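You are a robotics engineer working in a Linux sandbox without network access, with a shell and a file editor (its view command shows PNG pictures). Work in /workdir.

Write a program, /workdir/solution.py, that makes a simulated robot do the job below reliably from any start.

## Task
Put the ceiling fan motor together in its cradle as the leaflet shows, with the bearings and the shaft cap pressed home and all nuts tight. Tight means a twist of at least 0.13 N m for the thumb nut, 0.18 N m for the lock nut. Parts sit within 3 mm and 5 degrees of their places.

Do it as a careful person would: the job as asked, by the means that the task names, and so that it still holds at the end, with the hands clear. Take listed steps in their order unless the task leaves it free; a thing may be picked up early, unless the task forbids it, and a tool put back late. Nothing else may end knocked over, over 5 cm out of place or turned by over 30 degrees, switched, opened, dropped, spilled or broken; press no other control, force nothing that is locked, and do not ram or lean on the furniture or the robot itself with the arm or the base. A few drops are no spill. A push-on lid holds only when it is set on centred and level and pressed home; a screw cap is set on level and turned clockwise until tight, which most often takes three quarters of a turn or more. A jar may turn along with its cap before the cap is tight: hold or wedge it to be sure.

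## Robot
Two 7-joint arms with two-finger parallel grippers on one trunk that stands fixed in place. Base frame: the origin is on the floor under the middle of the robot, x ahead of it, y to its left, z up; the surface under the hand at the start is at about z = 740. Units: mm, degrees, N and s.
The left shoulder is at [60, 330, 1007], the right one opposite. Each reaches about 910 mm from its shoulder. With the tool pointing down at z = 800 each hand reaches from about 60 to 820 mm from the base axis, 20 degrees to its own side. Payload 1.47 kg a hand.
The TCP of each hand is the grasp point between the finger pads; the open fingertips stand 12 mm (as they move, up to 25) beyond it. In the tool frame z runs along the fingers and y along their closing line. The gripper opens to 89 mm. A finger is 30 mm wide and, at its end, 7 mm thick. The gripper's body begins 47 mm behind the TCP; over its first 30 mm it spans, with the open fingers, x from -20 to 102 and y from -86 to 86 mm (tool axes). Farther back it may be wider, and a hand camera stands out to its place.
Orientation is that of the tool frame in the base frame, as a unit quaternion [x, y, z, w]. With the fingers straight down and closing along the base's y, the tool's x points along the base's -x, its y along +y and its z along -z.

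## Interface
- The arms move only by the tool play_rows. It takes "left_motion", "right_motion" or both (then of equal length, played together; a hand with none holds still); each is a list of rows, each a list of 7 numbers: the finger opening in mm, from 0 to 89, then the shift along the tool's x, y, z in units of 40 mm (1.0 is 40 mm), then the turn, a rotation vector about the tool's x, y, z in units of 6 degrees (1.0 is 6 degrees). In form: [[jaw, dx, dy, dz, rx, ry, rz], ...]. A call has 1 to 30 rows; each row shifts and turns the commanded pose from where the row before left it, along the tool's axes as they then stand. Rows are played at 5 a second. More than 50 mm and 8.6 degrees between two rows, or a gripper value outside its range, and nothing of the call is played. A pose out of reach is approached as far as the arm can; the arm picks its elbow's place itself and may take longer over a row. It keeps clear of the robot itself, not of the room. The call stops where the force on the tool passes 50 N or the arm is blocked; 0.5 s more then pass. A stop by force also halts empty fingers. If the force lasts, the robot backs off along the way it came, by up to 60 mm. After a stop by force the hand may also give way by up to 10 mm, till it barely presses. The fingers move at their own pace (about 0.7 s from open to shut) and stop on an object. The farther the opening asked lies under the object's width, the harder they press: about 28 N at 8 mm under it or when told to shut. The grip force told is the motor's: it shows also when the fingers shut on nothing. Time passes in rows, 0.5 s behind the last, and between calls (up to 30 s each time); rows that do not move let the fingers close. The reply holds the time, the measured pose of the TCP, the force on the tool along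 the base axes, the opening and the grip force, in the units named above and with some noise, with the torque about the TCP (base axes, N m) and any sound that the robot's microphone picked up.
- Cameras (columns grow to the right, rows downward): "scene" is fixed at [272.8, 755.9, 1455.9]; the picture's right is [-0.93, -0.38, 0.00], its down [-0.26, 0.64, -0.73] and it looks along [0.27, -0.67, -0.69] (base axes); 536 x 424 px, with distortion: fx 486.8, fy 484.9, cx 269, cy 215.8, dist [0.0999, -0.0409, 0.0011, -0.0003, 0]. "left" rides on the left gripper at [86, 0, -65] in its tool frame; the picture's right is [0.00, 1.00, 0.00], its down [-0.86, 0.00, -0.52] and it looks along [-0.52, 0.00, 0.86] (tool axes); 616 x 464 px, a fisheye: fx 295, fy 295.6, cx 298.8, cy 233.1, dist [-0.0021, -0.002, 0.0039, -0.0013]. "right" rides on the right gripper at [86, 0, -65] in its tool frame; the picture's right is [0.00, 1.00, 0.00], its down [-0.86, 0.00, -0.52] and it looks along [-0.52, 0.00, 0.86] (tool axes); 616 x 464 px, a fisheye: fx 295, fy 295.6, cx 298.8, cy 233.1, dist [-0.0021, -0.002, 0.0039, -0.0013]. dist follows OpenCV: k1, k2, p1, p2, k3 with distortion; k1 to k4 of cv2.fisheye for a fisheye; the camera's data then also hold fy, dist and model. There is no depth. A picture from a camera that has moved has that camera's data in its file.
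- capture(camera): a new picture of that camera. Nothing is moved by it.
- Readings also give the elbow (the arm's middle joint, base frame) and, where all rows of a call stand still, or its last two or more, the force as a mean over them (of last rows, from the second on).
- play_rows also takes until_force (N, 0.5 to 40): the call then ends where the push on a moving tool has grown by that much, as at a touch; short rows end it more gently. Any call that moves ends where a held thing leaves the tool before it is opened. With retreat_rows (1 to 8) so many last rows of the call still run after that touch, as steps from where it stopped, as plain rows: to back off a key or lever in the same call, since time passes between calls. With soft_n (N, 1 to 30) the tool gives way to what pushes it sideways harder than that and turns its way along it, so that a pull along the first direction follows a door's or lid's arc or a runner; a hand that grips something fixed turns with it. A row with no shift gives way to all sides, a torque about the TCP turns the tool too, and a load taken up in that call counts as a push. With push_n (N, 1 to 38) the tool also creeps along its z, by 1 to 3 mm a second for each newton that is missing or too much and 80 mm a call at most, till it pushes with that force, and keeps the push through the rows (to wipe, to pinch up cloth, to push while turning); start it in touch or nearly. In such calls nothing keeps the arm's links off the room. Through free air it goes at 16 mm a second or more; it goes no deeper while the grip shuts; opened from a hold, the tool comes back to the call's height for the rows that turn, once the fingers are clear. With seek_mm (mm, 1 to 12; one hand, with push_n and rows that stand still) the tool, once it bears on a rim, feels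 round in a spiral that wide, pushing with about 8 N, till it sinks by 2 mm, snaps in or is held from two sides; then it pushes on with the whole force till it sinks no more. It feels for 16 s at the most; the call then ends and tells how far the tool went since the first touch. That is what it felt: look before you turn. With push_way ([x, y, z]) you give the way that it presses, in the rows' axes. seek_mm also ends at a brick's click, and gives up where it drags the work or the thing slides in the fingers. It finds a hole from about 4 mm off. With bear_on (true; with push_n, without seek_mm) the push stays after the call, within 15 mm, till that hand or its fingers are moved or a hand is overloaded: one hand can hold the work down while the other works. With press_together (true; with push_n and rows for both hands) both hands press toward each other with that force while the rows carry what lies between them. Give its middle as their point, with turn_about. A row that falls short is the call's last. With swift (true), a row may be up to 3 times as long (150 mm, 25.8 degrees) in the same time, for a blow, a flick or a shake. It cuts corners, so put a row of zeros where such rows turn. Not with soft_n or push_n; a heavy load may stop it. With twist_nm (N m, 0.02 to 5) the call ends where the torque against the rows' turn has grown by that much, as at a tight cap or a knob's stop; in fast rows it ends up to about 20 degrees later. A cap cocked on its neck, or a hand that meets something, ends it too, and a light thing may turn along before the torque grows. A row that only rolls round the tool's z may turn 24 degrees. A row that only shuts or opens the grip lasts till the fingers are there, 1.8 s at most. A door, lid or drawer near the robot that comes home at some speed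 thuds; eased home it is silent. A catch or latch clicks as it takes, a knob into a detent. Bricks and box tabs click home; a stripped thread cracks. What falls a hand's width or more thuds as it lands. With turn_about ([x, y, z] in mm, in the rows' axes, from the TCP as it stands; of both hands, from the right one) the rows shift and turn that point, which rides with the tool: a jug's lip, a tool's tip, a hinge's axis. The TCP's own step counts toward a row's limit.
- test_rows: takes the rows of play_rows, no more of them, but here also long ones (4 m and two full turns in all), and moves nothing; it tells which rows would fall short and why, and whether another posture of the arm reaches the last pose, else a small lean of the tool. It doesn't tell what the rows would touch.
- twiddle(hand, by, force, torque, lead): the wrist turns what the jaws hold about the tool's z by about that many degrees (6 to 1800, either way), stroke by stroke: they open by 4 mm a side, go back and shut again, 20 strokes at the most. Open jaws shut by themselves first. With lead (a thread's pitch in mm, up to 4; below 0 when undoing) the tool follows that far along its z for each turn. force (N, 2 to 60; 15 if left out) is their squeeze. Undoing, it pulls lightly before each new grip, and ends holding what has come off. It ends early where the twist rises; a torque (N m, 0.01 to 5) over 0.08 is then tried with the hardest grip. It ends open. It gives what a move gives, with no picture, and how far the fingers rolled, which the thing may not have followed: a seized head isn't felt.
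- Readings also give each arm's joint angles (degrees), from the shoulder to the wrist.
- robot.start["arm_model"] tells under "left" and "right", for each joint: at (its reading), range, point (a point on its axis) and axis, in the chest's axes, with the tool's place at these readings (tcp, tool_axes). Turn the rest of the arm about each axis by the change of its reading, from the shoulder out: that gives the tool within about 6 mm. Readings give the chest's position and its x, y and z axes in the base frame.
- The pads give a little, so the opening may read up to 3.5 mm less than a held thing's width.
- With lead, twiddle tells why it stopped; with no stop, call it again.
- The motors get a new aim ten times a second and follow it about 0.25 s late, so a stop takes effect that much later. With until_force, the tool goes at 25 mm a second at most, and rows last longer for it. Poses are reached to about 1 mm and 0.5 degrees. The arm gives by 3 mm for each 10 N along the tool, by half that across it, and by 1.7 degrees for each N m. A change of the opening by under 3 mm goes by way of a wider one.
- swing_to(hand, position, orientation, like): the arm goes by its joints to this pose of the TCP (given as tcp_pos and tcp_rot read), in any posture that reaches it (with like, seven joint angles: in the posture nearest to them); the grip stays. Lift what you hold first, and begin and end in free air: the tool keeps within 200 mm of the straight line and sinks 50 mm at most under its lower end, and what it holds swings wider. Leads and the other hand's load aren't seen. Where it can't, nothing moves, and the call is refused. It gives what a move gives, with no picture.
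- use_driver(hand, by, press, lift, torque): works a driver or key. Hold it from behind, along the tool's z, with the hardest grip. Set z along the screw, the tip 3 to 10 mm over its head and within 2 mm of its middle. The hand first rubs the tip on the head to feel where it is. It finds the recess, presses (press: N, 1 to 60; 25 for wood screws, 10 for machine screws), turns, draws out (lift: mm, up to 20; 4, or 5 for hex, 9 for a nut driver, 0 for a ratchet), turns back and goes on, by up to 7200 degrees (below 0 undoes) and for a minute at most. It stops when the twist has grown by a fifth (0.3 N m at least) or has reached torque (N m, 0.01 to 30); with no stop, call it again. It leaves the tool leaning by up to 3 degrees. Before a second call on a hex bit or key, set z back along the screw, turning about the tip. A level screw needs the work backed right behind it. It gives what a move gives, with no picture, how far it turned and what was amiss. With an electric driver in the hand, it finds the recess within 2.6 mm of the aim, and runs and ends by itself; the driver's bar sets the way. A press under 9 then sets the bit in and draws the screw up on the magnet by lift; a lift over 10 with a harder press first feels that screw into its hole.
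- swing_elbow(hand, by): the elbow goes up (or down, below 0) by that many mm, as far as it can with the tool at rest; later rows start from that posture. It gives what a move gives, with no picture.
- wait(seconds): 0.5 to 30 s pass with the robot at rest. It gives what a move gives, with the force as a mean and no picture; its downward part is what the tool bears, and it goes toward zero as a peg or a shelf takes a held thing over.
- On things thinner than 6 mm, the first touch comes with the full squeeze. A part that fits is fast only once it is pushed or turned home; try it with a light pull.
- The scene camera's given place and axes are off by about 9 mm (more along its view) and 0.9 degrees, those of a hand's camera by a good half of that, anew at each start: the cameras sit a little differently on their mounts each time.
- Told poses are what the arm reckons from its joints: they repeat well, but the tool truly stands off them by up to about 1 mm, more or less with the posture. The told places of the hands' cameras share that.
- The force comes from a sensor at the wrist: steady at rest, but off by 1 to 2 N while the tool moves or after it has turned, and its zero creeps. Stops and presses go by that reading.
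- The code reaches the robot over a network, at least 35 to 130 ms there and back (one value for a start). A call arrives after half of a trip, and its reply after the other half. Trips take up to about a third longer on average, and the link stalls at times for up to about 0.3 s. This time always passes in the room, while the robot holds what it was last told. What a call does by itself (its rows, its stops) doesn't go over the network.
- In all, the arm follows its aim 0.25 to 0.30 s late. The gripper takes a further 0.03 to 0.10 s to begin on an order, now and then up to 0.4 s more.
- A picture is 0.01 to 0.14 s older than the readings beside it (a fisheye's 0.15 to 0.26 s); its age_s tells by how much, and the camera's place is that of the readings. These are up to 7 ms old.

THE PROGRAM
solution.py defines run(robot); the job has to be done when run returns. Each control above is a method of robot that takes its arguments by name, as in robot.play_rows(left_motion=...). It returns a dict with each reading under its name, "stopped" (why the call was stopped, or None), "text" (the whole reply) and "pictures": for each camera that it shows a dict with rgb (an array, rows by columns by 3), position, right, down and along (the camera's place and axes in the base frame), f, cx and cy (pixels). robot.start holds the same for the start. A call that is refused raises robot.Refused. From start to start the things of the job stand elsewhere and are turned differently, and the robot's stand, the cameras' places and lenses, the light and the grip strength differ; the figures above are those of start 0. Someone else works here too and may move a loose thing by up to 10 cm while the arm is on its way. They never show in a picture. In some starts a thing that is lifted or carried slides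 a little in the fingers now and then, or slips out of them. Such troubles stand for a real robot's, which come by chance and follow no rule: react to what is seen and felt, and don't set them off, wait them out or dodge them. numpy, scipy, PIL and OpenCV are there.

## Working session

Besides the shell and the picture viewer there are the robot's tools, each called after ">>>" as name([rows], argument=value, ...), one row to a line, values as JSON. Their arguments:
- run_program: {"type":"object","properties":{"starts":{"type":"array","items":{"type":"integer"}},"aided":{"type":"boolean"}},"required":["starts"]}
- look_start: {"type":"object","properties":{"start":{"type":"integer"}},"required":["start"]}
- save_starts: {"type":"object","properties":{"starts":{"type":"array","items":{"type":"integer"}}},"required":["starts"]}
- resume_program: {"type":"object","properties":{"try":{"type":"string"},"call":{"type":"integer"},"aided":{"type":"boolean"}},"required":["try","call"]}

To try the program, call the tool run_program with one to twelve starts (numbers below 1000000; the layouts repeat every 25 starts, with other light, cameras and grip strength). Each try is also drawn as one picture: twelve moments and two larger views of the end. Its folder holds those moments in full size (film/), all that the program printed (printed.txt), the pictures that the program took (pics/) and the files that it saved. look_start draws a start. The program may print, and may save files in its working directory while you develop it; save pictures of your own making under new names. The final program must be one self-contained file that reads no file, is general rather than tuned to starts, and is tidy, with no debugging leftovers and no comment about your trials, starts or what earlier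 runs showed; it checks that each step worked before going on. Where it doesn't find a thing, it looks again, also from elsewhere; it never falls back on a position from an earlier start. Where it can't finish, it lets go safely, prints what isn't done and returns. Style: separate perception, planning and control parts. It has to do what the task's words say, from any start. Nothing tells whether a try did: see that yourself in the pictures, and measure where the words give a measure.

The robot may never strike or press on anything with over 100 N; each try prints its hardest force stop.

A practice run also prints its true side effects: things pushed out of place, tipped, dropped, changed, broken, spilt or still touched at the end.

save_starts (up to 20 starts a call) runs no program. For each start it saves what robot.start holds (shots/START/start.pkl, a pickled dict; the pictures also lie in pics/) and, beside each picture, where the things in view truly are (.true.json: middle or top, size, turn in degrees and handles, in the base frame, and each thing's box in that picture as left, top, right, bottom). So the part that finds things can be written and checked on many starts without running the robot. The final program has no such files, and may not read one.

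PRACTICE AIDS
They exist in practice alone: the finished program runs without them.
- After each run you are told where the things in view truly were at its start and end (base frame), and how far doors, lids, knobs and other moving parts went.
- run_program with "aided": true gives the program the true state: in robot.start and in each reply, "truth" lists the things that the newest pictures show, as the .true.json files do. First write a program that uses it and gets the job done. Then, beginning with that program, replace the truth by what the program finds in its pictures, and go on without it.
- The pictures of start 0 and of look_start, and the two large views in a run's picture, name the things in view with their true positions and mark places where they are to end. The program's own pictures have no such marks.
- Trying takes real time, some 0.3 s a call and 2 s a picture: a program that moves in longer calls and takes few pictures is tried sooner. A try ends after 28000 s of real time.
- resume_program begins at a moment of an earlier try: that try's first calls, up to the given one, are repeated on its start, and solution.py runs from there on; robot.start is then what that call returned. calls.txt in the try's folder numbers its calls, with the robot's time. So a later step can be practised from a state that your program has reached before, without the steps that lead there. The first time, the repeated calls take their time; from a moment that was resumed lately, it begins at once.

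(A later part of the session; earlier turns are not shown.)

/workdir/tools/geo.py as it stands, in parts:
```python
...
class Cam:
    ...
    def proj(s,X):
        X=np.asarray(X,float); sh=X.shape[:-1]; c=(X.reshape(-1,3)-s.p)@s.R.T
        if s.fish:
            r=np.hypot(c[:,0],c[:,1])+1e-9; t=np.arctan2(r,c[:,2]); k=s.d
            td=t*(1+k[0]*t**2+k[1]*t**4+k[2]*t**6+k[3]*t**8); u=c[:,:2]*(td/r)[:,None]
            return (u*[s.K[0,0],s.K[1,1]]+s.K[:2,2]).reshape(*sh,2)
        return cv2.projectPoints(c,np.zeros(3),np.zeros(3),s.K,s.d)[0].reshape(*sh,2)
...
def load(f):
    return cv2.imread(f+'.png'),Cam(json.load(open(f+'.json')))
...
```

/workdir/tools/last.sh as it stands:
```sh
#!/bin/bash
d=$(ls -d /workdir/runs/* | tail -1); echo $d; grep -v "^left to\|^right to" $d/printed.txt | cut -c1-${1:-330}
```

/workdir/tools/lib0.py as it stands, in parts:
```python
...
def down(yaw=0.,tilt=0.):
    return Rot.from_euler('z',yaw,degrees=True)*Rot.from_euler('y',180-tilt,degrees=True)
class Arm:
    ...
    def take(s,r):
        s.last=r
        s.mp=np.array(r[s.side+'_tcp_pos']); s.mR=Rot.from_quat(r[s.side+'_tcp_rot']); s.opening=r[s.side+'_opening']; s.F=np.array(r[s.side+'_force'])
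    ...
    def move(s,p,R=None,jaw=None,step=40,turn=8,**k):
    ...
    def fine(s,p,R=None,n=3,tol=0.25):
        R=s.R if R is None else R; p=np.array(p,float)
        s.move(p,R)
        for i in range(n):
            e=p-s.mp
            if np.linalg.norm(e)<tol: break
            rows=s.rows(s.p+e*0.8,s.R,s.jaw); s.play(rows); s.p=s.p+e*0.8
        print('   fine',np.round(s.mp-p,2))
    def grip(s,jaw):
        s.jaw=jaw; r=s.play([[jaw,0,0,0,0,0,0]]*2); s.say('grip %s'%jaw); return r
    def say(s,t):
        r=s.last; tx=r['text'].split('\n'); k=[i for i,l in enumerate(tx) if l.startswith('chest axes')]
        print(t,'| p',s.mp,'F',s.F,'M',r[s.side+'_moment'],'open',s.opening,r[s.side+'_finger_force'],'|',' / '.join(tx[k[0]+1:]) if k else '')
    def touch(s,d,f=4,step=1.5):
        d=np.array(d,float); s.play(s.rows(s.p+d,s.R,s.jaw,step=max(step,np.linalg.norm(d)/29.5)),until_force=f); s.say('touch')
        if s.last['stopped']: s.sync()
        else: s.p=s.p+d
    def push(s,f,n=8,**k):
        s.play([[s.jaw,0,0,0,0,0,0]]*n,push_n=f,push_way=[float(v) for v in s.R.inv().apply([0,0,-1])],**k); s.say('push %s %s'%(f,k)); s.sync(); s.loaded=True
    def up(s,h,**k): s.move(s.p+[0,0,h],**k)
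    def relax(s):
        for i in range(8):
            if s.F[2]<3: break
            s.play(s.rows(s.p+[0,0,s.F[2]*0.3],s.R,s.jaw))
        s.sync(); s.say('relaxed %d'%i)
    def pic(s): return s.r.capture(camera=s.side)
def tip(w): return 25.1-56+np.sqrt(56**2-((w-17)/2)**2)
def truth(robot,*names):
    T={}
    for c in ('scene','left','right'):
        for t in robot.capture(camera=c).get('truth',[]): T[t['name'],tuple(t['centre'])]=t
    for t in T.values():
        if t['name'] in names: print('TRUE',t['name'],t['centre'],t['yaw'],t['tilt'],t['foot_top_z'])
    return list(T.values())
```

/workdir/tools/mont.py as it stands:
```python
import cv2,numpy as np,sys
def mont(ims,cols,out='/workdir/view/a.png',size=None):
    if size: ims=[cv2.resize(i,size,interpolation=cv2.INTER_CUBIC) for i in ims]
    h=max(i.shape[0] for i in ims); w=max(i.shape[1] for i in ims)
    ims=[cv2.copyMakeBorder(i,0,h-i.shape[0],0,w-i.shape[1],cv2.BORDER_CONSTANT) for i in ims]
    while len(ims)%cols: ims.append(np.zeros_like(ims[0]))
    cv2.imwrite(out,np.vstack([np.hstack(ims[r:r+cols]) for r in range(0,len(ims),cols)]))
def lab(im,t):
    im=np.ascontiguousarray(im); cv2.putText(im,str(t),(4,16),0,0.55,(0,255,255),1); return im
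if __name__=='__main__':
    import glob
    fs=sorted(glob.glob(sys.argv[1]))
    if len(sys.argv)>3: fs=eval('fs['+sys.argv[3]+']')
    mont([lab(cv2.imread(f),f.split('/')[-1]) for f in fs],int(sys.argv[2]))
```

>>> run_program(starts=[0], aided=true)

```text
start 0: the program ran to its end; ended at 102 s after 90 calls; force stops 0; side effects: none; picture: runs/007_start0/film.png
truly, at the start (base frame, mm): rotor ring middle [711.0, 403.0, 748.0], turned -102.0 degrees; wound fan stator middle [725.0, 140.0, 825.0], turned -90.0 degrees; top cover middle [420.0, 312.0, 760.0], turned 12.0 degrees; capacitor carrier middle [548.0, -84.0, 748.0], turned -87.0 degrees; round capacitor middle [763.0, -196.0, 762.0], turned -70.0 degrees; terminal block middle [709.0, -244.0, 752.0], turned 94.0 degrees; canopy middle [589.0, -246.0, 774.0], turned -95.0 degrees; thumb nut middle [462.0, 43.0, 752.0], turned 96.0 degrees; thumb nut middle [477.0, 139.0, 752.0], turned 152.0 degrees; thumb nut middle [463.0, -92.0, 752.0], turned 140.0 degrees; red bearing middle [416.0, 85.0, 745.0], turned -180.0 degrees; blue bearing middle [703.0, -126.0, 745.0], turned 5.0 degrees; lock nut middle [432.0, -272.0, 747.0], turned -127.0 degrees; shaft cap middle [718.0, -49.0, 747.0], turned -34.0 degrees; bottom cover middle [591.0, 70.0, 771.0], turned -90.0 degrees; black knob nut middle [502.0, -520.0, 858.0], turned -90.0 degrees
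truly, at the end (base frame, mm): rotor ring middle [712.0, 401.0, 748.0], turned -104.0 degrees; wound fan stator middle [725.0, 140.0, 825.0], turned -90.0 degrees; top cover middle [420.0, 312.0, 760.0], turned 12.0 degrees; capacitor carrier middle [548.0, -84.0, 748.0], turned -87.0 degrees; round capacitor middle [763.0, -196.0, 762.0], turned -70.0 degrees; terminal block middle [709.0, -244.0, 752.0], turned 94.0 degrees; canopy middle [589.0, -246.0, 774.0], turned -95.0 degrees; thumb nut middle [462.0, 43.0, 752.0], turned 96.0 degrees; thumb nut middle [477.0, 139.0, 752.0], turned 152.0 degrees; thumb nut middle [463.0, -92.0, 752.0], turned 140.0 degrees; red bearing middle [583.0, 70.0, 757.0], turned -179.0 degrees; blue bearing middle [703.0, -126.0, 745.0], turned 5.0 degrees; lock nut middle [432.0, -272.0, 747.0], turned -127.0 degrees; shaft cap middle [718.0, -49.0, 747.0], turned -34.0 degrees; ring nut middle [577.0, 500.0, 747.0], turned -90.0 degrees; driver board middle [667.0, 565.0, 747.0], turned -90.0 degrees
 [583.0, 70.0, 757.0] -179.0 0 [752.0, 762.0]
left to [600 300 860] err [ 0.6 -0.9 -0.1] rot [ 0.1  0.  -0.1] F [-0.1 -0.2 -0.1] open 60.5 
left to [711 403 800] err [ 1.1 -0.5 -0.3] rot [ 0.2  0.2 -0.2] F [ 0.  -0.1  0. ] open 60.5 
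left to [711.  403.  761.4] err [ 1.1  0.  -0. ] rot [ 0.2  0.2 -0.1] F [ 0.4 -0.3 -0.2] open 60.5 
   fine [ 1.1   0.   -0.03]
grip 70 | p [711.6 402.3 760. ] F [-0.3  0.5 -2.8] M [0.0, 0.01, 0.02] open 69.6 0.1 | 
grip 76 | p [711.8 402.1 760.7] F [ 0.4  0.  -1.5] M [-0.03, 0.05, 0.01] open 76.1 0.0 | 
left to [711.  403.  776.4] err [ 1.4 -0.5 -0.2] rot [ 0.1  0.  -0.1] F [0.4 0.1 0.2] open 76.3 
lifted | p [712.2 402.4 775.8] F [ 0.1  0.2 -0.2] M [-0.03, 0.02, 0.0] open 76.3 0.0 | 
TRUE rotor ring [712.0, 401.0, 748.0] -103.0 0 [740.0, 756.0]
lifted | p [712.2 402.4 775.9] F [0. 0. 0.] M [0.01, 0.0, 0.01] open 76.3 0.1 | 
TRUE rotor ring [712.0, 401.0, 748.0] -103.0 0 [740.0, 756.0]
touch | p [712.  402.3 770.4] F [-0.5  0.5  0.8] M [-0.05, 0.01, 0.01] open 76.1 0.1 | stopped in row 8 (left hand): the force on the tool changed by as much as was asked; the commanded pose now lies on the row's line, as far along as the tool got
grip 60 | p [712.  402.3 770.5] F [-0.1  0.3  0.1] M [-0.05, 0.0, 0.0] open 59.5 0.0 | 
left to [712.  402.3 830.4] err [-0.4 -0.1 -0.2] rot [0. 0. 0.] F [-0.2 -0.2  0.2] open 59.5 
left to [685.4 447.4 800. ] err [-0.1 -1.2  0.5] rot [0. 0. 0.] F [ 0.2 -0.4  0.1] open 29.5 
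left to [685.4 447.4 774.1] err [-0.6  0.4  0. ] rot [0.1 0.1 0.1] F [-0.1 -0.1 -0.4] open 29.5 
   fine [-0.11 -0.83  0.34]
grip 0 | p [685.3 447.1 773.5] F [-0.2 -0.3  0.7] M [0.03, -0.01, 0.05] open 14.9 27.5 | 
left to [685.6 447.1 788.5] err [-0.9  0.  -2. ] rot [0.4 0.5 0.1] F [-0.5  0.  -4.8] open 14.9 
lifted | p [685.1 447.1 788.3] F [-0.1  0.3 -4.3] M [0.14, 0.09, 0.0] open 14.9 27.7 | 
TRUE rotor ring [712.0, 401.0, 761.0] -104.0 2 [750.0, 772.0]
lifted | p [685.2 447.1 788.4] F [-0.1  0.  -4. ] M [0.18, 0.09, 0.0] open 14.9 27.0 | 
TRUE rotor ring [712.0, 401.0, 761.0] -104.0 2 [750.0, 772.0]
touch | p [685.8 447.5 773.8] F [ 0.2  0.2 -1.8] M [-0.02, -0.04, 0.01] open 14.9 27.6 | stopped in row 14 (left hand): the force on the tool changed by as much as was asked; the commanded pose now lies on the row's line, as far along as the tool got
grip 30 | p [685.6 447.2 773.9] F [0.5 0.2 0.2] M [-0.03, 0.07, 0.0] open 29.5 0.0 | 
left to [685.8 447.5 833.8] err [ 0.  -0.1 -0.1] rot [0.5 0.3 0.1] F [ 0.3 -0.3 -0.1] open 29.5
```

```bash
cd /workdir; tools/last.sh 200 | head -22;  python3 - <<'E'
import sys,glob; sys.path.insert(0,'/workdir/tools')
from mont import *; from geo import *
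r=sorted(glob.glob('/workdir/runs/007_start0/pics/*right.png'))
ims=[]
for f in r[1:4]:
    im,c=load(f[:-4]); print(c.p)
    a=np.arange(-140,140,0.5); z=np.arange(1290,960,-0.5)
    P=np.stack(np.broadcast_arrays(450+a[None,:],100.,z[:,None]),-1); m=c.proj(P).astype(np.float32); o=cv2.remap(im,m[...,0],m[...,1],cv2.INTER_CUBIC)
    o=np.clip(255*(o/255.)**0.6,0,255).astype(np.uint8); o2=o.copy()
    for k in range(-140,141,20): cv2.line(o2,((k+140)*2,0),((k+140)*2,660),(0,255,255) if k else (0,0,255),1)
    for k in range(-20,290,20): cv2.line(o2,(0,(290-k)*2),(560,(290-k)*2),(0,255,255) if k else (0,0,255),1); cv2.putText(o,str(k),(0,(290-k)*2),0,0.4,(0,255,255))
    ims.append(cv2.addWeighted(o,0.75,o2,0.25,0))
mont(ims,3)
E
```

```text
/workdir/runs/007_start0
   fine [-0.1  0.3  0. ]
grip 0 | p [415.1  85.  770.8] F [ 0.  -0.2 -0.1] M [0.01, -0.01, 0.0] open 31.9 28.3 | 
   fine [-0.7 -0.1  0.2]
touch | p [581.   69.7 784.1] F [-0.1  0.5  0.9] M [0.04, 0.05, 0.0] open 31.9 27.3 | stopped in row 8 (left hand): the force on the tool changed by as much as was asked; the commanded pose now lies o
push 10 {} | p [581.3  69.5 783.6] F [-2.7  0.6  9.5] M [0.34, 0.29, 0.0] open 31.9 27.7 | heard: snap
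push 20 {} | p [581.5  69.6 783.3] F [-6.3  3.5 17.9] M [0.27, 0.34, 0.04] open 31.9 28.3 | heard: pop
push 30 {} | p [581.5  69.6 783.3] F [-12.9   6.6  30. ] M [0.38, 0.47, 0.05] open 31.9 28.2 | heard: snap
relaxed 4 | p [580.8  69.7 783.4] F [ 2.  -0.4  1.7] M [0.07, 0.05, -0.04] open 31.9 28.3 | 
grip 45 | p [580.6  70.  782.2] F [ 0.3  0.2 -0.1] M [-0.04, 0.05, 0.0] open 44.9 0.1 | heard: pop
grip 10 | p [580.8  70.6 796.8] F [ 0.2  0.3 -0.2] M [-0.05, 0.03, -0.01] open 9.6 0.0 | 
TRUE red bearing [582.0, 69.0, 757.0] -179.0 0 [752.0, 762.0]
touch | p [581.1  70.8 786.9] F [0.  0.3 0.7] M [0.0, 0.02, 0.0] open 9.6 0.5 | heard: snap / stopped in row 9 (left hand): the force on the tool changed by as much as was asked; the commanded pose no
push 10 {} | p [581.7  70.  786.8] F [-3.2  2.  10.2] M [0.18, 0.18, -0.01] open 10.3 2.1 | 
push 20 {} | p [582.   69.8 786.7] F [-7.5  4.  20.2] M [0.16, 0.34, 0.0] open 10.3 1.7 | 
push 30 {} | p [582.2  69.5 786.7] F [-12.7   6.5  30.2] M [0.3, 0.52, -0.01] open 11.3 4.2 | 
push 38 {} | p [582.4  69.2 786.7] F [-16.6   8.4  38.4] M [0.43, 0.7, -0.01] open 11.5 5.4 | 
relaxed 1 | p [582.9  68.9 786.8] F [-0.5  0.6  1.5] M [-0.02, 0.11, -0.01] open 9.6 0.1 | stopped in row 1 (left hand): the held thing left the tool; the commanded pose is now the measured one
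TRUE red bearing [583.0, 70.0, 757.0] -179.0 0 [752.0, 762.0]
   fine [ 1.1   0.   -0.03]
grip 70 | p [711.6 402.3 760. ] F [-0.3  0.5 -2.8] M [0.0, 0.01, 0.02] open 69.6 0.1 | 
grip 76 | p [711.8 402.1 760.7] F [ 0.4  0.  -1.5] M [-0.03, 0.05, 0.01] open 76.1 0.0 | 
[ 449.5 -129.8 1200.2]
[ 449.5 -129.6 1200.2]
[ 449.4 -129.7 1200.2]
```

View /workdir/view/a.png

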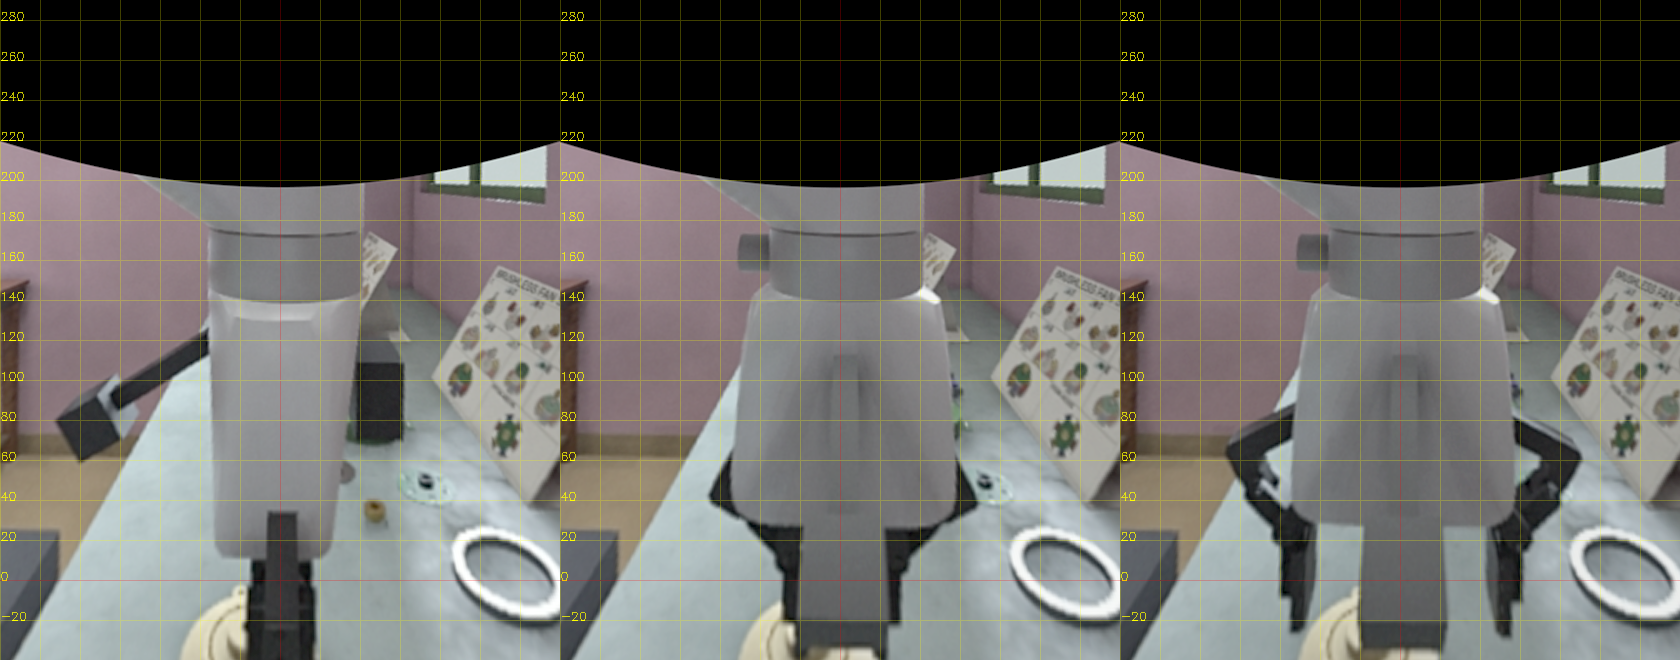

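```bash
cd /workdir; cat >> tools/lib0.py <<'E'
def find(robot,A,name,near=None):
    T=[t for t in A.pic()['truth'] if t['name']==name]
    if near is not None: T.sort(key=lambda t:np.hypot(*(np.array(t['centre'][:2])-near[:2])))
    print('FOUND',T[0]['name'],T[0]['centre'],T[0]['yaw'],T[0]['tilt'],T[0]['foot_top_z'])
    return T[0]
def corner(xy,z,R,w,d=3):
    """TCP pose so that the low finger corner is at height z, d short of the axis xy"""
    x=R.apply([1,0,0]); h=np.array([x[0],x[1],0]); h/=np.linalg.norm(h)
    return np.array([xy[0],xy[1],z])-d*h-R.apply([-15,0,tip(w)])
def wait(robot,A,t=0.5,s='wait'):
    A.take(robot.wait(seconds=t)); A.say(s)
E
cat tools/lib0.py > solution.py; cat >> solution.py <<'E'
def run(robot):
    L=Arm(robot,'left'); Rr=Arm(robot,'right')
    C=np.array([581.8,70.])
    L.move(L.p,down(30))
    c=np.array(find(robot,L,'rotor ring')['centre']); y=L.R.apply([0,1,0])
    p=c+y*53.5; L.move([*p[:2],800],jaw=30); L.fine([*p[:2],749.5+tip(13)]); L.grip(0); L.up(60)
    L.move([560,300,840]); p=C+y[:2]*53.5
    L.move([*p,840]); L.fine([*p,779+9.5+tip(13)]); L.pic()
    L.touch([0,0,-20],5); L.push(5); wait(robot,L); L.relax(); L.grip(25); L.up(50); truth(robot,'rotor ring','bottom cover','red bearing')
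    L.move([600,200,960],down(160,-20),40)
    c=find(robot,L,'wound fan stator')['centre']
    p=np.array([*c[:2],885.])-L.R.apply([0,0,10]); L.move(p+[0,0,50]); L.fine(p); L.grip(0); L.up(50); wait(robot,L); truth(robot,'wound fan stator')
    p=np.array([*C,887.])-L.R.apply([0,0,10]); L.move(p+[0,0,50]); L.fine(p+[0,0,25]); truth(robot,'wound fan stator')
    L.touch([0,0,-35],6); L.push(10,seek_mm=4); wait(robot,L); L.relax(); L.grip(30); L.up(50); truth(robot,'wound fan stator','red bearing')
    L.move([450,300,1000],down(120))
    R=down(-160,-38); Rr.move([550,-200,900],R,50)
    c=find(robot,Rr,'blue bearing')['centre']; p=corner(c,742,R,35)
    Rr.move(p+[0,0,40]); c=find(robot,Rr,'blue bearing')['centre']; p=corner(c,742,R,35); Rr.fine(p); Rr.grip(0); Rr.up(30); truth(robot,'blue bearing')
    Rr.move([600,-100,950]); p=corner(C,915,R,35); Rr.move(p+[0,0,10]); Rr.fine(p); truth(robot,'blue bearing','wound fan stator')
    Rr.touch([0,0,-60],3); Rr.pic(); Rr.touch([0,0,-70],3); Rr.pic(); truth(robot,'blue bearing','wound fan stator')
E
```

```text
(no output)
```

>>> resume_program(try="007_start0", call=90, aided=true)

```text
start 0: the program ran to its end; ended at 196 s after 84 calls; force stops 0; side effects: fan top bearing is still touched; picture: runs/008_start0/film.png
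truly, at the start (base frame, mm): rotor ring middle [711.0, 403.0, 748.0], turned -102.0 degrees; wound fan stator middle [725.0, 140.0, 825.0], turned -90.0 degrees; top cover middle [420.0, 312.0, 760.0], turned 12.0 degrees; capacitor carrier middle [548.0, -84.0, 748.0], turned -87.0 degrees; round capacitor middle [763.0, -196.0, 762.0], turned -70.0 degrees; terminal block middle [709.0, -244.0, 752.0], turned 94.0 degrees; canopy middle [589.0, -246.0, 774.0], turned -95.0 degrees; thumb nut middle [462.0, 43.0, 752.0], turned 96.0 degrees; thumb nut middle [477.0, 139.0, 752.0], turned 152.0 degrees; thumb nut middle [463.0, -92.0, 752.0], turned 140.0 degrees; red bearing middle [416.0, 85.0, 745.0], turned -180.0 degrees; blue bearing middle [703.0, -126.0, 745.0], turned 5.0 degrees; lock nut middle [432.0, -272.0, 747.0], turned -127.0 degrees; shaft cap middle [718.0, -49.0, 747.0], turned -34.0 degrees; bottom cover middle [591.0, 70.0, 771.0], turned -90.0 degrees; black knob nut middle [502.0, -520.0, 858.0], turned -90.0 degrees
truly, at the end (base frame, mm): rotor ring middle [713.0, 395.0, 748.0], turned -71.0 degrees; wound fan stator middle [585.0, 71.0, 829.0], turned -94.0 degrees; top cover middle [420.0, 312.0, 760.0], turned 12.0 degrees; capacitor carrier middle [548.0, -84.0, 748.0], turned -87.0 degrees; round capacitor middle [763.0, -196.0, 762.0], turned -70.0 degrees; terminal block middle [709.0, -244.0, 752.0], turned 94.0 degrees; canopy middle [589.0, -246.0, 774.0], turned -95.0 degrees; thumb nut middle [462.0, 43.0, 752.0], turned 96.0 degrees; thumb nut middle [477.0, 139.0, 752.0], turned 152.0 degrees; thumb nut middle [463.0, -92.0, 752.0], turned 140.0 degrees; blue bearing middle [584.0, 71.0, 800.0], turned 5.0 degrees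; lock nut middle [432.0, -272.0, 747.0], turned -127.0 degrees; shaft cap middle [718.0, -49.0, 747.0], turned -34.0 degrees; bottom cover middle [591.0, 71.0, 771.0], turned -90.0 degrees; wooden stator ring middle [724.0, 140.0, 750.0], turned -90.0 degrees; leaflet middle [892.0, 57.0, 873.0], turned -89.0 degrees
ne, as far along as the tool got
push 10 {'seek_mm': 4} | p [583.7  70.4 898.4] F [-0.6  0.5 -4.2] M [-0.03, -0.01, 0.0] open 7.9 27.6 | stopped in row 8 (left hand): it sank and bears again, or is held from two sides; the commanded pose is now the measured one
wait | p [584.   70.2 898.4] F [-1.2  0.2 -5.4] M [0.04, -0.03, 0.01] open 7.9 27.7 | 
relaxed 0 | p [584.   70.2 898.4] F [-1.2  0.2 -5.4] M [0.04, -0.03, 0.01] open 7.9 27.7 | 
grip 30 | p [584.   70.2 898.4] F [-0.2  0.   0.3] M [0.01, -0.01, 0.0] open 29.5 0.1 | 
left to [584.   70.2 948.4] err [-0.2  0.1  0.2] rot [-0.1 -0.1 -0. ] F [-0.1 -0.1  0.4] open 29.5 
TRUE wound fan stator [582.0, 70.0, 829.0] -94.0 0 [754.0, 904.0]
TRUE red bearing [582.0, 71.0, 757.0] -179.0 0 [752.0, 762.0]
left to [ 450  300 1000] err [-1.3 -0.7 -1. ] rot [-0.2 -0.4  0.1] F [-0.1 -0.2 -0.5] open 29.5 
right to [ 550 -200  900] err [-0.2  0.4 -0.4] rot [-0.1  0.2 -0. ] F [0.8 0.  0.2] open 49.9 
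FOUND blue bearing [703.0, -126.0, 745.0] 5.0 0 [740.0, 751.0]
right to [ 697.2 -128.1  810.4] err [-0.7  0.  -0.8] rot [-0.   0.3  0.1] F [ 0.8 -0.4  0.4] open 49.9 
FOUND blue bearing [703.0, -126.0, 745.0] 5.0 0 [740.0, 751.0]
right to [ 697.2 -128.1  770.4] err [-0.1  0.5  0.4] rot [ 0.   0.1 -0. ] F [ 0.7  0.7 -0.3] open 49.9 
   fine [-0.39 -0.68  0.36]
grip 0 | p [ 696.9 -128.7  770.9] F [1.  0.1 0.4] M [0.05, 0.16, 0.02] open 33.6 28.1 | 
right to [ 697.2 -128.5  801.3] err [-0.2 -0.1  0.3] rot [-0.1  0.2 -0. ] F [ 0.5  0.  -0.2] open 33.6 
TRUE blue bearing [703.0, -126.0, 776.0] 5.0 0 [770.0, 781.0]
right to [ 600 -100  950] err [-1.  -0.4 -0.5] rot [ 0.   0.2 -0. ] F [ 0.8  0.1 -0.4] open 33.6 
right to [576.   67.9 953.4] err [-0.2 -0.6  0.1] rot [-0.   0.1 -0.2] F [ 1.  -0.2  0.1] open 33.6 
right to [576.   67.9 943.4] err [-0.6 -1.  -1. ] rot [-0.   0.2 -0.2] F [ 0.6 -0.1 -0.4] open 33.6 
   fine [ 0.21 -0.38 -0.44]
TRUE wound fan stator [582.0, 70.0, 829.0] -94.0 0 [754.0, 904.0]
TRUE blue bearing [583.0, 70.0, 918.0] 5.0 3 [911.0, 924.0]
touch | p [577.1  68.  883.1] F [-0.1  0.2 -0.3] M [-0.03, 0.0, -0.02] open 33.6 27.8 | 
touch | p [577.   68.4 825.6] F [ 0.3  1.1 -1.5] M [0.04, -0.03, 0.0] open 33.6 27.7 | heard: snap / stopped in row 28 (right hand): the force on the tool changed by as much as was asked; the commanded pose now lies on the row's line, as far along as the tool got
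TRUE wound fan stator [585.0, 71.0, 829.0] -94.0 2 [752.0, 906.0]
TRUE blue bearing [584.0, 71.0, 800.0] 5.0 2 [793.0, 806.0]
```

```bash
cd /workdir; tools/last.sh 250 | head -32;  python3 - <<'E'
import sys,glob; sys.path.insert(0,'/workdir/tools')
from mont import *; from geo import *
l=sorted(glob.glob('/workdir/runs/008_start0/pics/*left.png')); r=sorted(glob.glob('/workdir/runs/008_start0/pics/*right.png')); s=sorted(glob.glob('/workdir/runs/008_start0/pics/*scene.png'))
print([f[-14:] for f in l+r+s])
mont([lab(cv2.imread(f),f.split('/')[-1]) for f in [l[-10],l[-9],l[-5],r[-7],r[-4],r[-1]]],3)
E
```

```text
/workdir/runs/008_start0
FOUND rotor ring [712.0, 401.0, 748.0] -104.0 0 [740.0, 756.0]
   fine [ 0.35 -0.83  0.74]
grip 0 | p [685.5 446.9 775.2] F [-0.9  0.4  1.6] M [-0.02, 0.01, 0.04] open 14.9 27.7 | 
   SHORT: stopped in row 2 (left hand): the held thing left the tool; the commanded pose is now the measured one
   fine [0.35 1.17 0.74]
touch | p [555.6 116.9 794.3] F [ 1.  -1.4  0.2] M [0.08, 0.05, 0.01] open 0.0 23.0 | 
push 5 {} | p [555.7 116.9 794.3] F [-1.  -0.4  4.2] M [0.16, 0.14, 0.01] open 0.0 21.9 | 
wait | p [555.8 116.9 794.3] F [-1.1 -0.4  3.9] M [0.16, 0.11, 0.01] open 0.0 23.0 | 
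relaxed 1 | p [555.8 116.9 794.3] F [-0.2 -0.5  2.5] M [0.11, 0.1, 0.01] open 0.0 22.9 | 
grip 25 | p [556.8 114.8 794. ] F [ 3.  -3.5  0.1] M [0.02, -0.01, 0.03] open 25.2 0.0 | 
TRUE rotor ring [713.0, 395.0, 748.0] -71.0 0 [740.0, 756.0]
TRUE red bearing [582.0, 70.0, 757.0] -180.0 0 [752.0, 762.0]
TRUE bottom cover [591.0, 70.0, 771.0] -90.0 0 [748.0, 794.0]
FOUND wound fan stator [725.0, 140.0, 825.0] -90.0 0 [750.0, 900.0]
   fine [-0.39 -0.17  0.5 ]
grip 0 | p [721.5 141.8 894.6] F [ 0.1  1.3 -0.3] M [0.07, -0.07, 0.03] open 7.9 28.1 | 
wait | p [721.5 141.  943.8] F [-0.2 -0.2 -6.4] M [0.02, 0.03, 0.01] open 7.9 27.9 | 
TRUE wound fan stator [724.0, 139.0, 875.0] -91.0 0 [799.0, 950.0]
   fine [-0.59 -0.97 -0.1 ]
TRUE wound fan stator [580.0, 68.0, 852.0] -91.0 1 [776.0, 927.0]
touch | p [578.9  70.6 906.3] F [ 0.  -0.1 -4.4] M [-0.04, -0.06, 0.0] open 7.9 27.5 | stopped in row 15 (left hand): the force on the tool changed by as much as was asked; the commanded pose now lies on the row's line, as far along as the tool got
push 10 {'seek_mm': 4} | p [583.7  70.4 898.4] F [-0.6  0.5 -4.2] M [-0.03, -0.01, 0.0] open 7.9 27.6 | stopped in row 8 (left hand): it sank and bears again, or is held from two sides; the commanded pose is now the measured one
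wait | p [584.   70.2 898.4] F [-1.2  0.2 -5.4] M [0.04, -0.03, 0.01] open 7.9 27.7 | 
relaxed 0 | p [584.   70.2 898.4] F [-1.2  0.2 -5.4] M [0.04, -0.03, 0.01] open 7.9 27.7 | 
grip 30 | p [584.   70.2 898.4] F [-0.2  0.   0.3] M [0.01, -0.01, 0.0] open 29.5 0.1 | 
TRUE wound fan stator [582.0, 70.0, 829.0] -94.0 0 [754.0, 904.0]
TRUE red bearing [582.0, 71.0, 757.0] -179.0 0 [752.0, 762.0]
FOUND blue bearing [703.0, -126.0, 745.0] 5.0 0 [740.0, 751.0]
FOUND blue bearing [703.0, -126.0, 745.0] 5.0 0 [740.0, 751.0]
   fine [-0.39 -0.68  0.36]
grip 0 | p [ 696.9 -128.7  770.9] F [1.  0.1 0.4] M [0.05, 0.16, 0.02] open 33.6 28.1 | 
['s/109_left.png', 's/125_left.png', 's/135_left.png', 's/138_left.png', 's/149_left.png', 's/157_left.png', 's/166_left.png', 's/181_left.png', 's/190_left.png', 's/198_left.png', '/136_right.png', '/150_right.png', '/158_right.png', '/167_right.png', '/170_right.png', '/173_right.png', '/182_right.png', '/191_right.png', '/193_right.png', '/196_right.png', '/199_right.png', '/134_scene.png', '/148_scene.png', '/156_scene.png', '/165_scene.png', '/180_scene.png', '/189_scene.png', '/197_scene.png']
```

View /workdir/view/a.png

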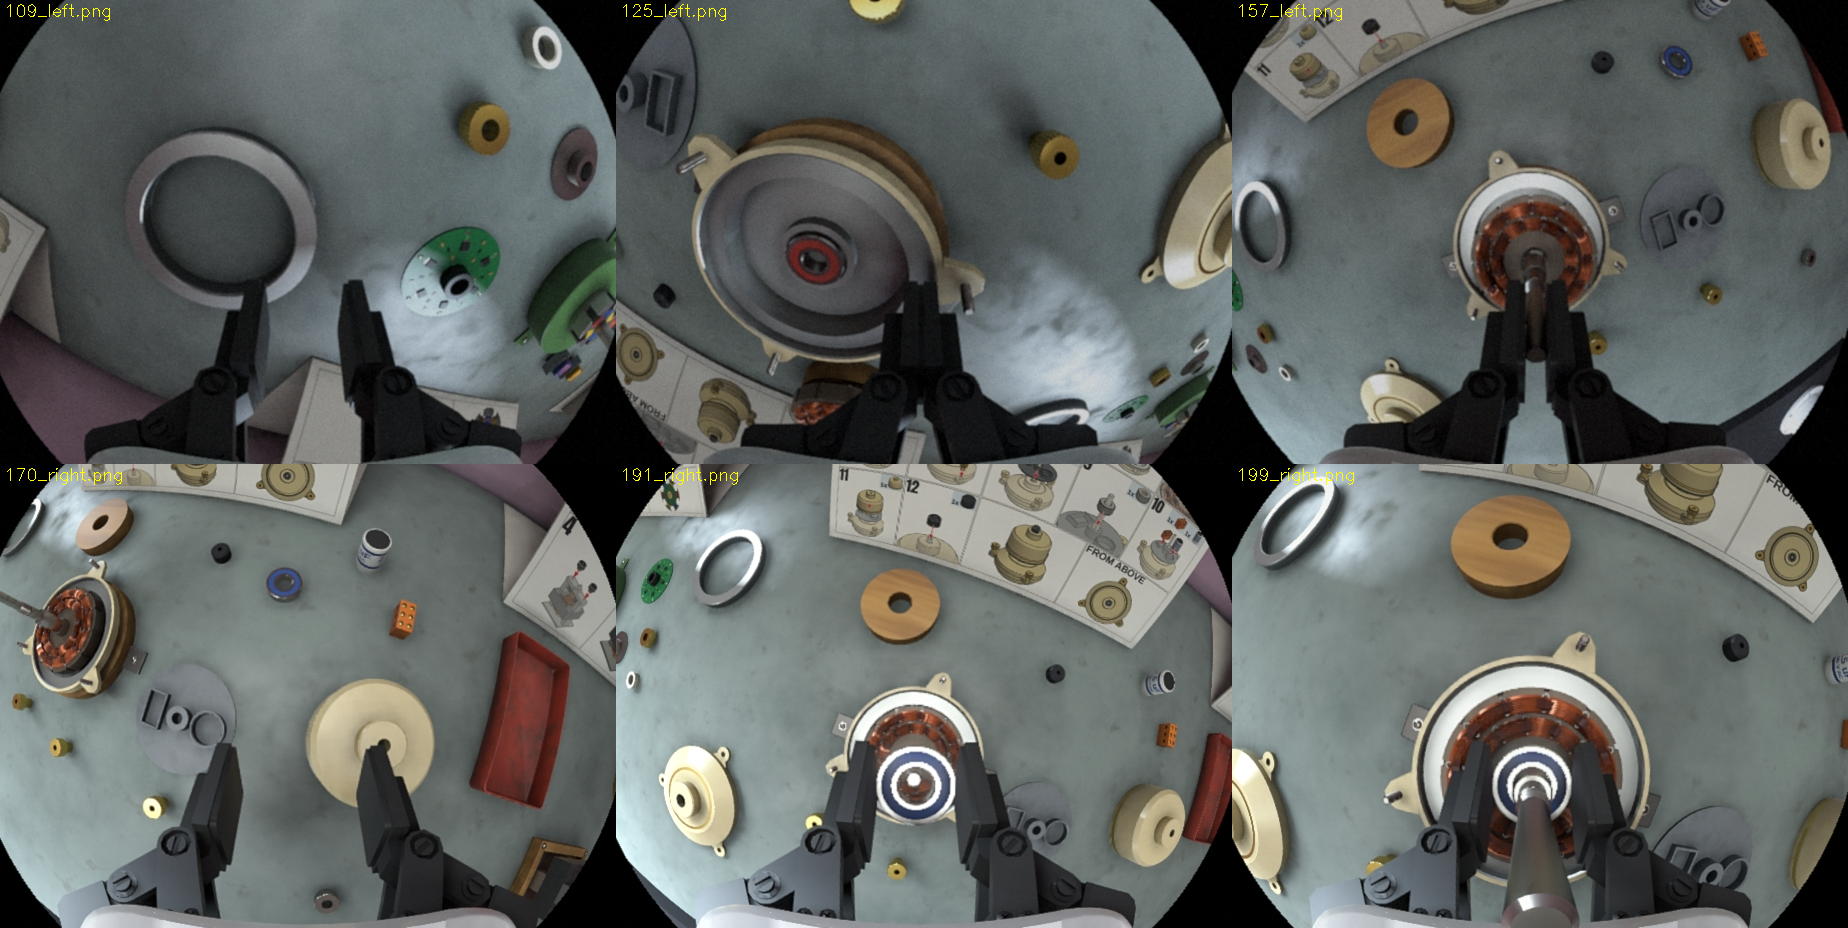

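```bash
cd /workdir; cat tools/lib0.py > solution.py; cat >> solution.py <<'E'
def run(robot):
    L=Arm(robot,'left'); Rr=Arm(robot,'right')
    C=np.array([582,70.])
    L.move(L.p,down(30))
    c=np.array(find(robot,L,'rotor ring')['centre']); y=L.R.apply([0,1,0])
    p=c+y*53.5; L.move([*p[:2],800],jaw=30); L.fine([*p[:2],744+tip(13)]); L.grip(0); L.up(20,step=5); L.up(45); wait(robot,L); find(robot,L,'rotor ring')
    L.move([560,300,840]); p=C+y[:2]*53.5
    L.move([*p,840]); L.fine([*p,779+4+tip(13)]); find(robot,L,'rotor ring')
    L.touch([0,0,-20],5); L.push(5); find(robot,L,'rotor ring'); L.relax(); L.grip(22); L.up(50); truth(robot,'rotor ring','bottom cover','red bearing')
    L.move([600,200,960],down(160,-20),40)
    c=find(robot,L,'wound fan stator')['centre']
    p=np.array([*c[:2],885.])-L.R.apply([0,0,10]); L.move(p+[0,0,50]); L.fine(p); L.grip(0); L.up(50); wait(robot,L)
    p=np.array([*C,887.])-L.R.apply([0,0,10]); L.move(p+[0,0,60]); L.fine(p+[0,0,35]); c=find(robot,L,'wound fan stator')['centre']; L.fine(L.mp+[*(C-c[:2]),0])
    L.touch([0,0,-40],6); L.push(10,seek_mm=4); wait(robot,L); L.relax(); L.grip(30); L.up(50); truth(robot,'wound fan stator','red bearing')
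    L.move([450,300,1000],down(120))
    R=down(-160,-38); Rr.move([550,-200,900],R,50)
    c=find(robot,Rr,'blue bearing')['centre']; p=corner(c,742,R,35)
    Rr.move(p+[0,0,40]); c=find(robot,Rr,'blue bearing')['centre']; p=corner(c,742,R,35); Rr.fine(p); Rr.grip(0); Rr.up(30)
    Rr.move([600,-100,950]); p=corner(C-[1,0],915,R,35); Rr.move(p+[0,0,10]); Rr.fine(p); find(robot,Rr,'blue bearing')
    Rr.touch([0,0,-60],3); Rr.touch([0,0,-70],3); Rr.push(8); Rr.relax(); Rr.grip(45); Rr.up(130);  truth(robot,'blue bearing','wound fan stator')
    Rr.move([450,-300,1000])
    t=find(robot,L,'top cover'); a=np.radians(t['yaw']); c=np.array(t['centre'][:2])-9.5*np.array([-np.sin(a),np.cos(a)])
    yaw=160; R=down(yaw,-38); p=corner(c,767.5,R,42); L.move(p+[0,0,100],R,60); L.fine(p); L.grip(0); L.up(30); wait(robot,L); find(robot,L,'top cover')
    d=(-90-t['yaw']+60)%120-60; R=down(yaw+d,-38); print(d)
    L.move([450,250,990]); p=corner(C,940,R,42); L.move(p+[0,0,5],R); L.fine(p); find(robot,L,'top cover')
    L.touch([0,0,-60],3); L.pic(); L.touch([0,0,-80],3); find(robot,L,'top cover')
E
```

```text
(no output)
```

>>> resume_program(try="007_start0", call=90, aided=true)

```text
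start 0: the program ran to its end; ended at 250 s after 106 calls; force stops 0; side effects: fan cover is still touched; picture: runs/009_start0/film.png
truly, at the start (base frame, mm): rotor ring middle [711.0, 403.0, 748.0], turned -102.0 degrees; wound fan stator middle [725.0, 140.0, 825.0], turned -90.0 degrees; top cover middle [420.0, 312.0, 760.0], turned 12.0 degrees; capacitor carrier middle [548.0, -84.0, 748.0], turned -87.0 degrees; round capacitor middle [763.0, -196.0, 762.0], turned -70.0 degrees; terminal block middle [709.0, -244.0, 752.0], turned 94.0 degrees; canopy middle [589.0, -246.0, 774.0], turned -95.0 degrees; thumb nut middle [462.0, 43.0, 752.0], turned 96.0 degrees; thumb nut middle [477.0, 139.0, 752.0], turned 152.0 degrees; thumb nut middle [463.0, -92.0, 752.0], turned 140.0 degrees; red bearing middle [416.0, 85.0, 745.0], turned -180.0 degrees; blue bearing middle [703.0, -126.0, 745.0], turned 5.0 degrees; lock nut middle [432.0, -272.0, 747.0], turned -127.0 degrees; shaft cap middle [718.0, -49.0, 747.0], turned -34.0 degrees; bottom cover middle [591.0, 70.0, 771.0], turned -90.0 degrees; black knob nut middle [502.0, -520.0, 858.0], turned -90.0 degrees
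truly, at the end (base frame, mm): rotor ring middle [583.0, 70.0, 778.0], turned -105.0 degrees; wound fan stator middle [685.0, 121.0, 830.0], turned -93.0 degrees; top cover middle [578.0, 77.0, 813.0], turned 32.0 degrees; capacitor carrier middle [548.0, -84.0, 748.0], turned -87.0 degrees; round capacitor middle [763.0, -196.0, 762.0], turned -70.0 degrees; terminal block middle [709.0, -244.0, 752.0], turned 94.0 degrees; canopy middle [589.0, -246.0, 774.0], turned -95.0 degrees; thumb nut middle [462.0, 43.0, 752.0], turned 96.0 degrees; thumb nut middle [477.0, 139.0, 752.0], turned 152.0 degrees; thumb nut middle [463.0, -92.0, 752.0], turned 140.0 degrees; red bearing middle [583.0, 70.0, 757.0], turned -179.0 degrees; blue bearing middle [583.0, 70.0, 768.0], turned 5.0 degrees; lock nut middle [432.0, -272.0, 747.0], turned -127.0 degrees; shaft cap middle [718.0, -49.0, 747.0], turned -34.0 degrees; bottom cover middle [592.0, 70.0, 771.0], turned -90.0 degrees; wooden stator ring middle [725.0, 140.0, 750.0], turned -91.0 degrees
.   0.1] F [ 1.1  0.2 -0.5] open 33.6 
right to [575.2  67.9 953.4] err [ 0.  -0.4 -0.1] rot [-0.1 -0.1  0.1] F [ 0.9 -0.3  0. ] open 33.6 
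right to [575.2  67.9 943.4] err [ 0.  -1.  -0.8] rot [ 0.  -0.   0.1] F [ 0.6  0.3 -0.3] open 33.6 
   fine [-0.29 -0.88 -0.04]
FOUND blue bearing [581.0, 69.0, 919.0] 5.0 0 [914.0, 925.0]
touch | p [576.4  67.2 883. ] F [ 0.   0.  -0.2] M [-0.01, 0.03, 0.0] open 33.6 27.8 | 
touch | p [576.6  67.8 814.8] F [ 0.   0.  -0.6] M [0.01, -0.03, 0.0] open 33.6 28.1 | 
push 8 {} | p [576.8  67.7 792. ] F [-0.9 -0.1  5.7] M [-0.07, 0.0, -0.01] open 33.6 27.3 | 
relaxed 3 | p [576.8  67.7 792. ] F [-0.3  0.2  2.5] M [-0.02, -0.01, 0.0] open 33.6 28.2 | 
grip 45 | p [576.6  68.3 791.5] F [ 0.   0.  -0.1] M [0.01, -0.02, 0.01] open 44.9 0.2 | 
right to [576.8  67.7 922. ] err [ 0.1  0.5 -0.8] rot [-0.1  0.4  0.1] F [0.4 0.  0.2] open 44.9 
TRUE wound fan stator [682.0, 128.0, 834.0] -90.0 19 [743.0, 925.0]
TRUE blue bearing [583.0, 70.0, 768.0] 5.0 0 [762.0, 773.0]
right to [ 450 -300 1000] err [0.4 0.4 0.8] rot [-0.   0.3 -0. ] F [ 0.1  0.3 -0.3] open 44.9 
FOUND top cover [420.0, 312.0, 760.0] 12.0 0 [740.0, 780.0]
left to [416.6 304.7 895.4] err [0.  0.3 0.7] rot [0.2 0.1 0.2] F [-0.3  0.2  0.4] open 60.0 
left to [416.6 304.7 795.4] err [0.7 0.5 0.6] rot [-0.3 -0.4 -0.2] F [ 0.  -0.4  0.1] open 60.0 
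   fine [-0.46 -0.28  0.8 ]
grip 0 | p [416.2 304.6 796.2] F [-0.4 -0.1  0.4] M [-0.07, 0.06, 0.03] open 43.9 27.9 | 
left to [416.4 304.8 825.6] err [ 0.1  0.1 -0.2] rot [-0.1 -0.   0. ] F [-0.2 -0.3 -2.3] open 43.9 
wait | p [416.8 305.  825.5] F [-0.1 -0.1 -2. ] M [0.05, 0.03, 0.02] open 43.9 27.5 | 
FOUND top cover [420.0, 312.0, 790.0] 12.0 0 [769.0, 810.0]
18.0
left to [450 250 990] err [-0.4 -0.1  0.9] rot [-0.1 -0.   0. ] F [-0.3 -0.1 -1.7] open 43.9 
left to [576.2  70.2 972.9] err [ 0.5 -0.3  0.1] rot [-0.1 -0.3 -0.2] F [-0.2  0.1 -2.2] open 43.7 
left to [576.2  70.2 967.9] err [0.3 0.1 0.2] rot [-0.  -0.3 -0.1] F [-0.1 -0.4 -2.3] open 43.7 
   fine [-0.34 -0.1  -0.1 ]
FOUND top cover [576.0, 76.0, 930.0] 32.0 0 [910.0, 951.0]
touch | p [577.7  70.3 907.9] F [ 0.6 -0.3 -2.7] M [0.04, 0.07, 0.03] open 43.7 27.8 | 
touch | p [578.6  70.7 851. ] F [ 0.3  0.6 -1.8] M [0.11, -0.05, -0.06] open 43.7 27.5 | stopped in row 24 (left hand): the force on the tool changed by as much as was asked; the commanded pose now lies on the row's line, as far along as the tool got
FOUND top cover [578.0, 77.0, 813.0] 32.0 1 [793.0, 834.0]
```

```bash
cd /workdir; tools/last.sh 230; tail -1 runs/009*/calls.txt;  python3 - <<'E'
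import sys,glob; sys.path.insert(0,'/workdir/tools')
from mont import *; from geo import *
l=sorted(glob.glob('/workdir/runs/009_start0/pics/*left.png')); r=sorted(glob.glob('/workdir/runs/009_start0/pics/*right.png')); s=sorted(glob.glob('/workdir/runs/009_start0/pics/*scene.png'))
mont([lab(cv2.imread(f),f.split('/')[-1]) for f in [l[2],l[3],l[6],l[-4],l[-3],l[-1]]],3)
E
```

```text
/workdir/runs/009_start0
FOUND rotor ring [712.0, 401.0, 748.0] -104.0 0 [740.0, 756.0]
   fine [-0.05 -0.13 -0.36]
grip 0 | p [685.2 447.4 768.7] F [-0.3  0.   1.4] M [-0.04, 0.27, 0.04] open 14.9 27.5 | 
wait | p [685.  447.8 833.6] F [ 0.3  0.  -4.3] M [0.19, 0.15, 0.0] open 14.9 27.6 | 
FOUND rotor ring [711.0, 401.0, 812.0] -105.0 0 [804.0, 821.0]
   fine [-0.25  0.37  2.44]
FOUND rotor ring [581.0, 71.0, 788.0] -105.0 2 [778.0, 799.0]
touch | p [554.8 116.6 810.7] F [ 0.1  0.2 -0.8] M [0.34, 0.25, -0.01] open 14.9 27.4 | stopped in row 4 (left hand): the force on the tool changed by as much as was asked; the commanded pose now lies on the row's line, as far alo
push 5 {} | p [554.9 116.4 810.7] F [-0.7  1.5  0.5] M [0.41, 0.26, 0.0] open 14.9 28.1 | 
FOUND rotor ring [581.0, 70.0, 789.0] -105.0 2 [779.0, 799.0]
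relaxed 0 | p [554.9 116.4 810.7] F [-0.7  1.5  0.5] M [0.41, 0.26, 0.0] open 14.9 28.1 | 
grip 22 | p [554.3 115.1 810.9] F [ 0.3 -0.4  0.2] M [0.06, 0.05, 0.0] open 21.6 0.1 | 
TRUE rotor ring [583.0, 70.0, 778.0] -105.0 0 [770.0, 786.0]
TRUE red bearing [583.0, 70.0, 757.0] -179.0 0 [752.0, 762.0]
TRUE bottom cover [592.0, 70.0, 771.0] -90.0 0 [748.0, 794.0]
FOUND wound fan stator [725.0, 140.0, 825.0] -90.0 0 [750.0, 900.0]
   fine [-0.69  0.13 -0.1 ]
grip 0 | p [721.3 142.  894.2] F [-0.2  1.3  0.2] M [0.09, -0.06, 0.04] open 7.9 27.3 | 
wait | p [721.3 141.8 944.6] F [-0.2  0.  -6.5] M [-0.01, 0.01, 0.0] open 7.9 28.1 | 
   SHORT: stopped in row 5 (left hand): the held thing left the tool; the commanded pose is now the measured one
   fine [-1.29  0.33 -0.1 ]
FOUND wound fan stator [682.0, 128.0, 834.0] -89.0 19 [743.0, 925.0]
   fine [-0.9 -0.6  0.4]
touch | p [477.5  13.3 890.9] F [0. 0. 0.] M [0.0, -0.01, 0.0] open 0.0 22.3 | 
push 10 {'seek_mm': 4} | p [477.6  12.9 811.4] F [-0.3 -0.4  0.7] M [0.07, -0.01, 0.04] open 0.0 23.3 | 
wait | p [477.7  12.9 811.3] F [-0.3 -0.4  0.4] M [0.06, -0.02, 0.05] open 0.0 22.7 | 
relaxed 0 | p [477.7  12.9 811.3] F [-0.3 -0.4  0.4] M [0.06, -0.02, 0.05] open 0.0 22.7 | 
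grip 30 | p [477.7  12.9 811.3] F [-0.4 -0.2  0.4] M [0.04, -0.03, 0.02] open 30.0 0.1 | 
TRUE wound fan stator [682.0, 128.0, 834.0] -89.0 19 [743.0, 925.0]
TRUE red bearing [583.0, 70.0, 757.0] -179.0 0 [752.0, 762.0]
FOUND blue bearing [703.0, -126.0, 745.0] 5.0 0 [740.0, 751.0]
FOUND blue bearing [703.0, -126.0, 745.0] 5.0 0 [740.0, 751.0]
   fine [ 0.01  0.32 -0.44]
grip 0 | p [ 697.5 -128.5  770. ] F [0.7 0.7 0.4] M [0.0, 0.15, -0.02] open 33.6 27.6 | 
   fine [-0.29 -0.88 -0.04]
FOUND blue bearing [581.0, 69.0, 919.0] 5.0 0 [914.0, 925.0]
touch | p [576.4  67.2 883. ] F [ 0.   0.  -0.2] M [-0.01, 0.03, 0.0] open 33.6 27.8 | 
touch | p [576.6  67.8 814.8] F [ 0.   0.  -0.6] M [0.01, -0.03, 0.0] open 33.6 28.1 | 
push 8 {} | p [576.8  67.7 792. ] F [-0.9 -0.1  5.7] M [-0.07, 0.0, -0.01] open 33.6 27.3 | 
relaxed 3 | p [576.8  67.7 792. ] F [-0.3  0.2  2.5] M [-0.02, -0.01, 0.0] open 33.6 28.2 | 
grip 45 | p [576.6  68.3 791.5] F [ 0.   0.  -0.1] M [0.01, -0.02, 0.01] open 44.9 0.2 | 
TRUE wound fan stator [682.0, 128.0, 834.0] -90.0 19 [743.0, 925.0]
TRUE blue bearing [583.0, 70.0, 768.0] 5.0 0 [762.0, 773.0]
FOUND top cover [420.0, 312.0, 760.0] 12.0 0 [740.0, 780.0]
   fine [-0.46 -0.28  0.8 ]
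grip 0 | p [416.2 304.6 796.2] F [-0.4 -0.1  0.4] M [-0.07, 0.06, 0.03] open 43.9 27.9 | 
wait | p [416.8 305.  825.5] F [-0.1 -0.1 -2. ] M [0.05, 0.03, 0.02] open 43.9 27.5 | 
FOUND top cover [420.0, 312.0, 790.0] 12.0 0 [769.0, 810.0]
18.0
   fine [-0.34 -0.1  -0.1 ]
FOUND top cover [576.0, 76.0, 930.0] 32.0 0 [910.0, 951.0]
touch | p [577.7  70.3 907.9] F [ 0.6 -0.3 -2.7] M [0.04, 0.07, 0.03] open 43.7 27.8 | 
touch | p [578.6  70.7 851. ] F [ 0.3  0.6 -1.8] M [0.11, -0.05, -0.06] open 43.7 27.5 | stopped in row 24 (left hand): the force on the tool changed by as much as was asked; the commanded pose now lies on the row's line, as far a
FOUND top cover [578.0, 77.0, 813.0] 32.0 1 [793.0, 834.0]
196 250.5 s capture
```

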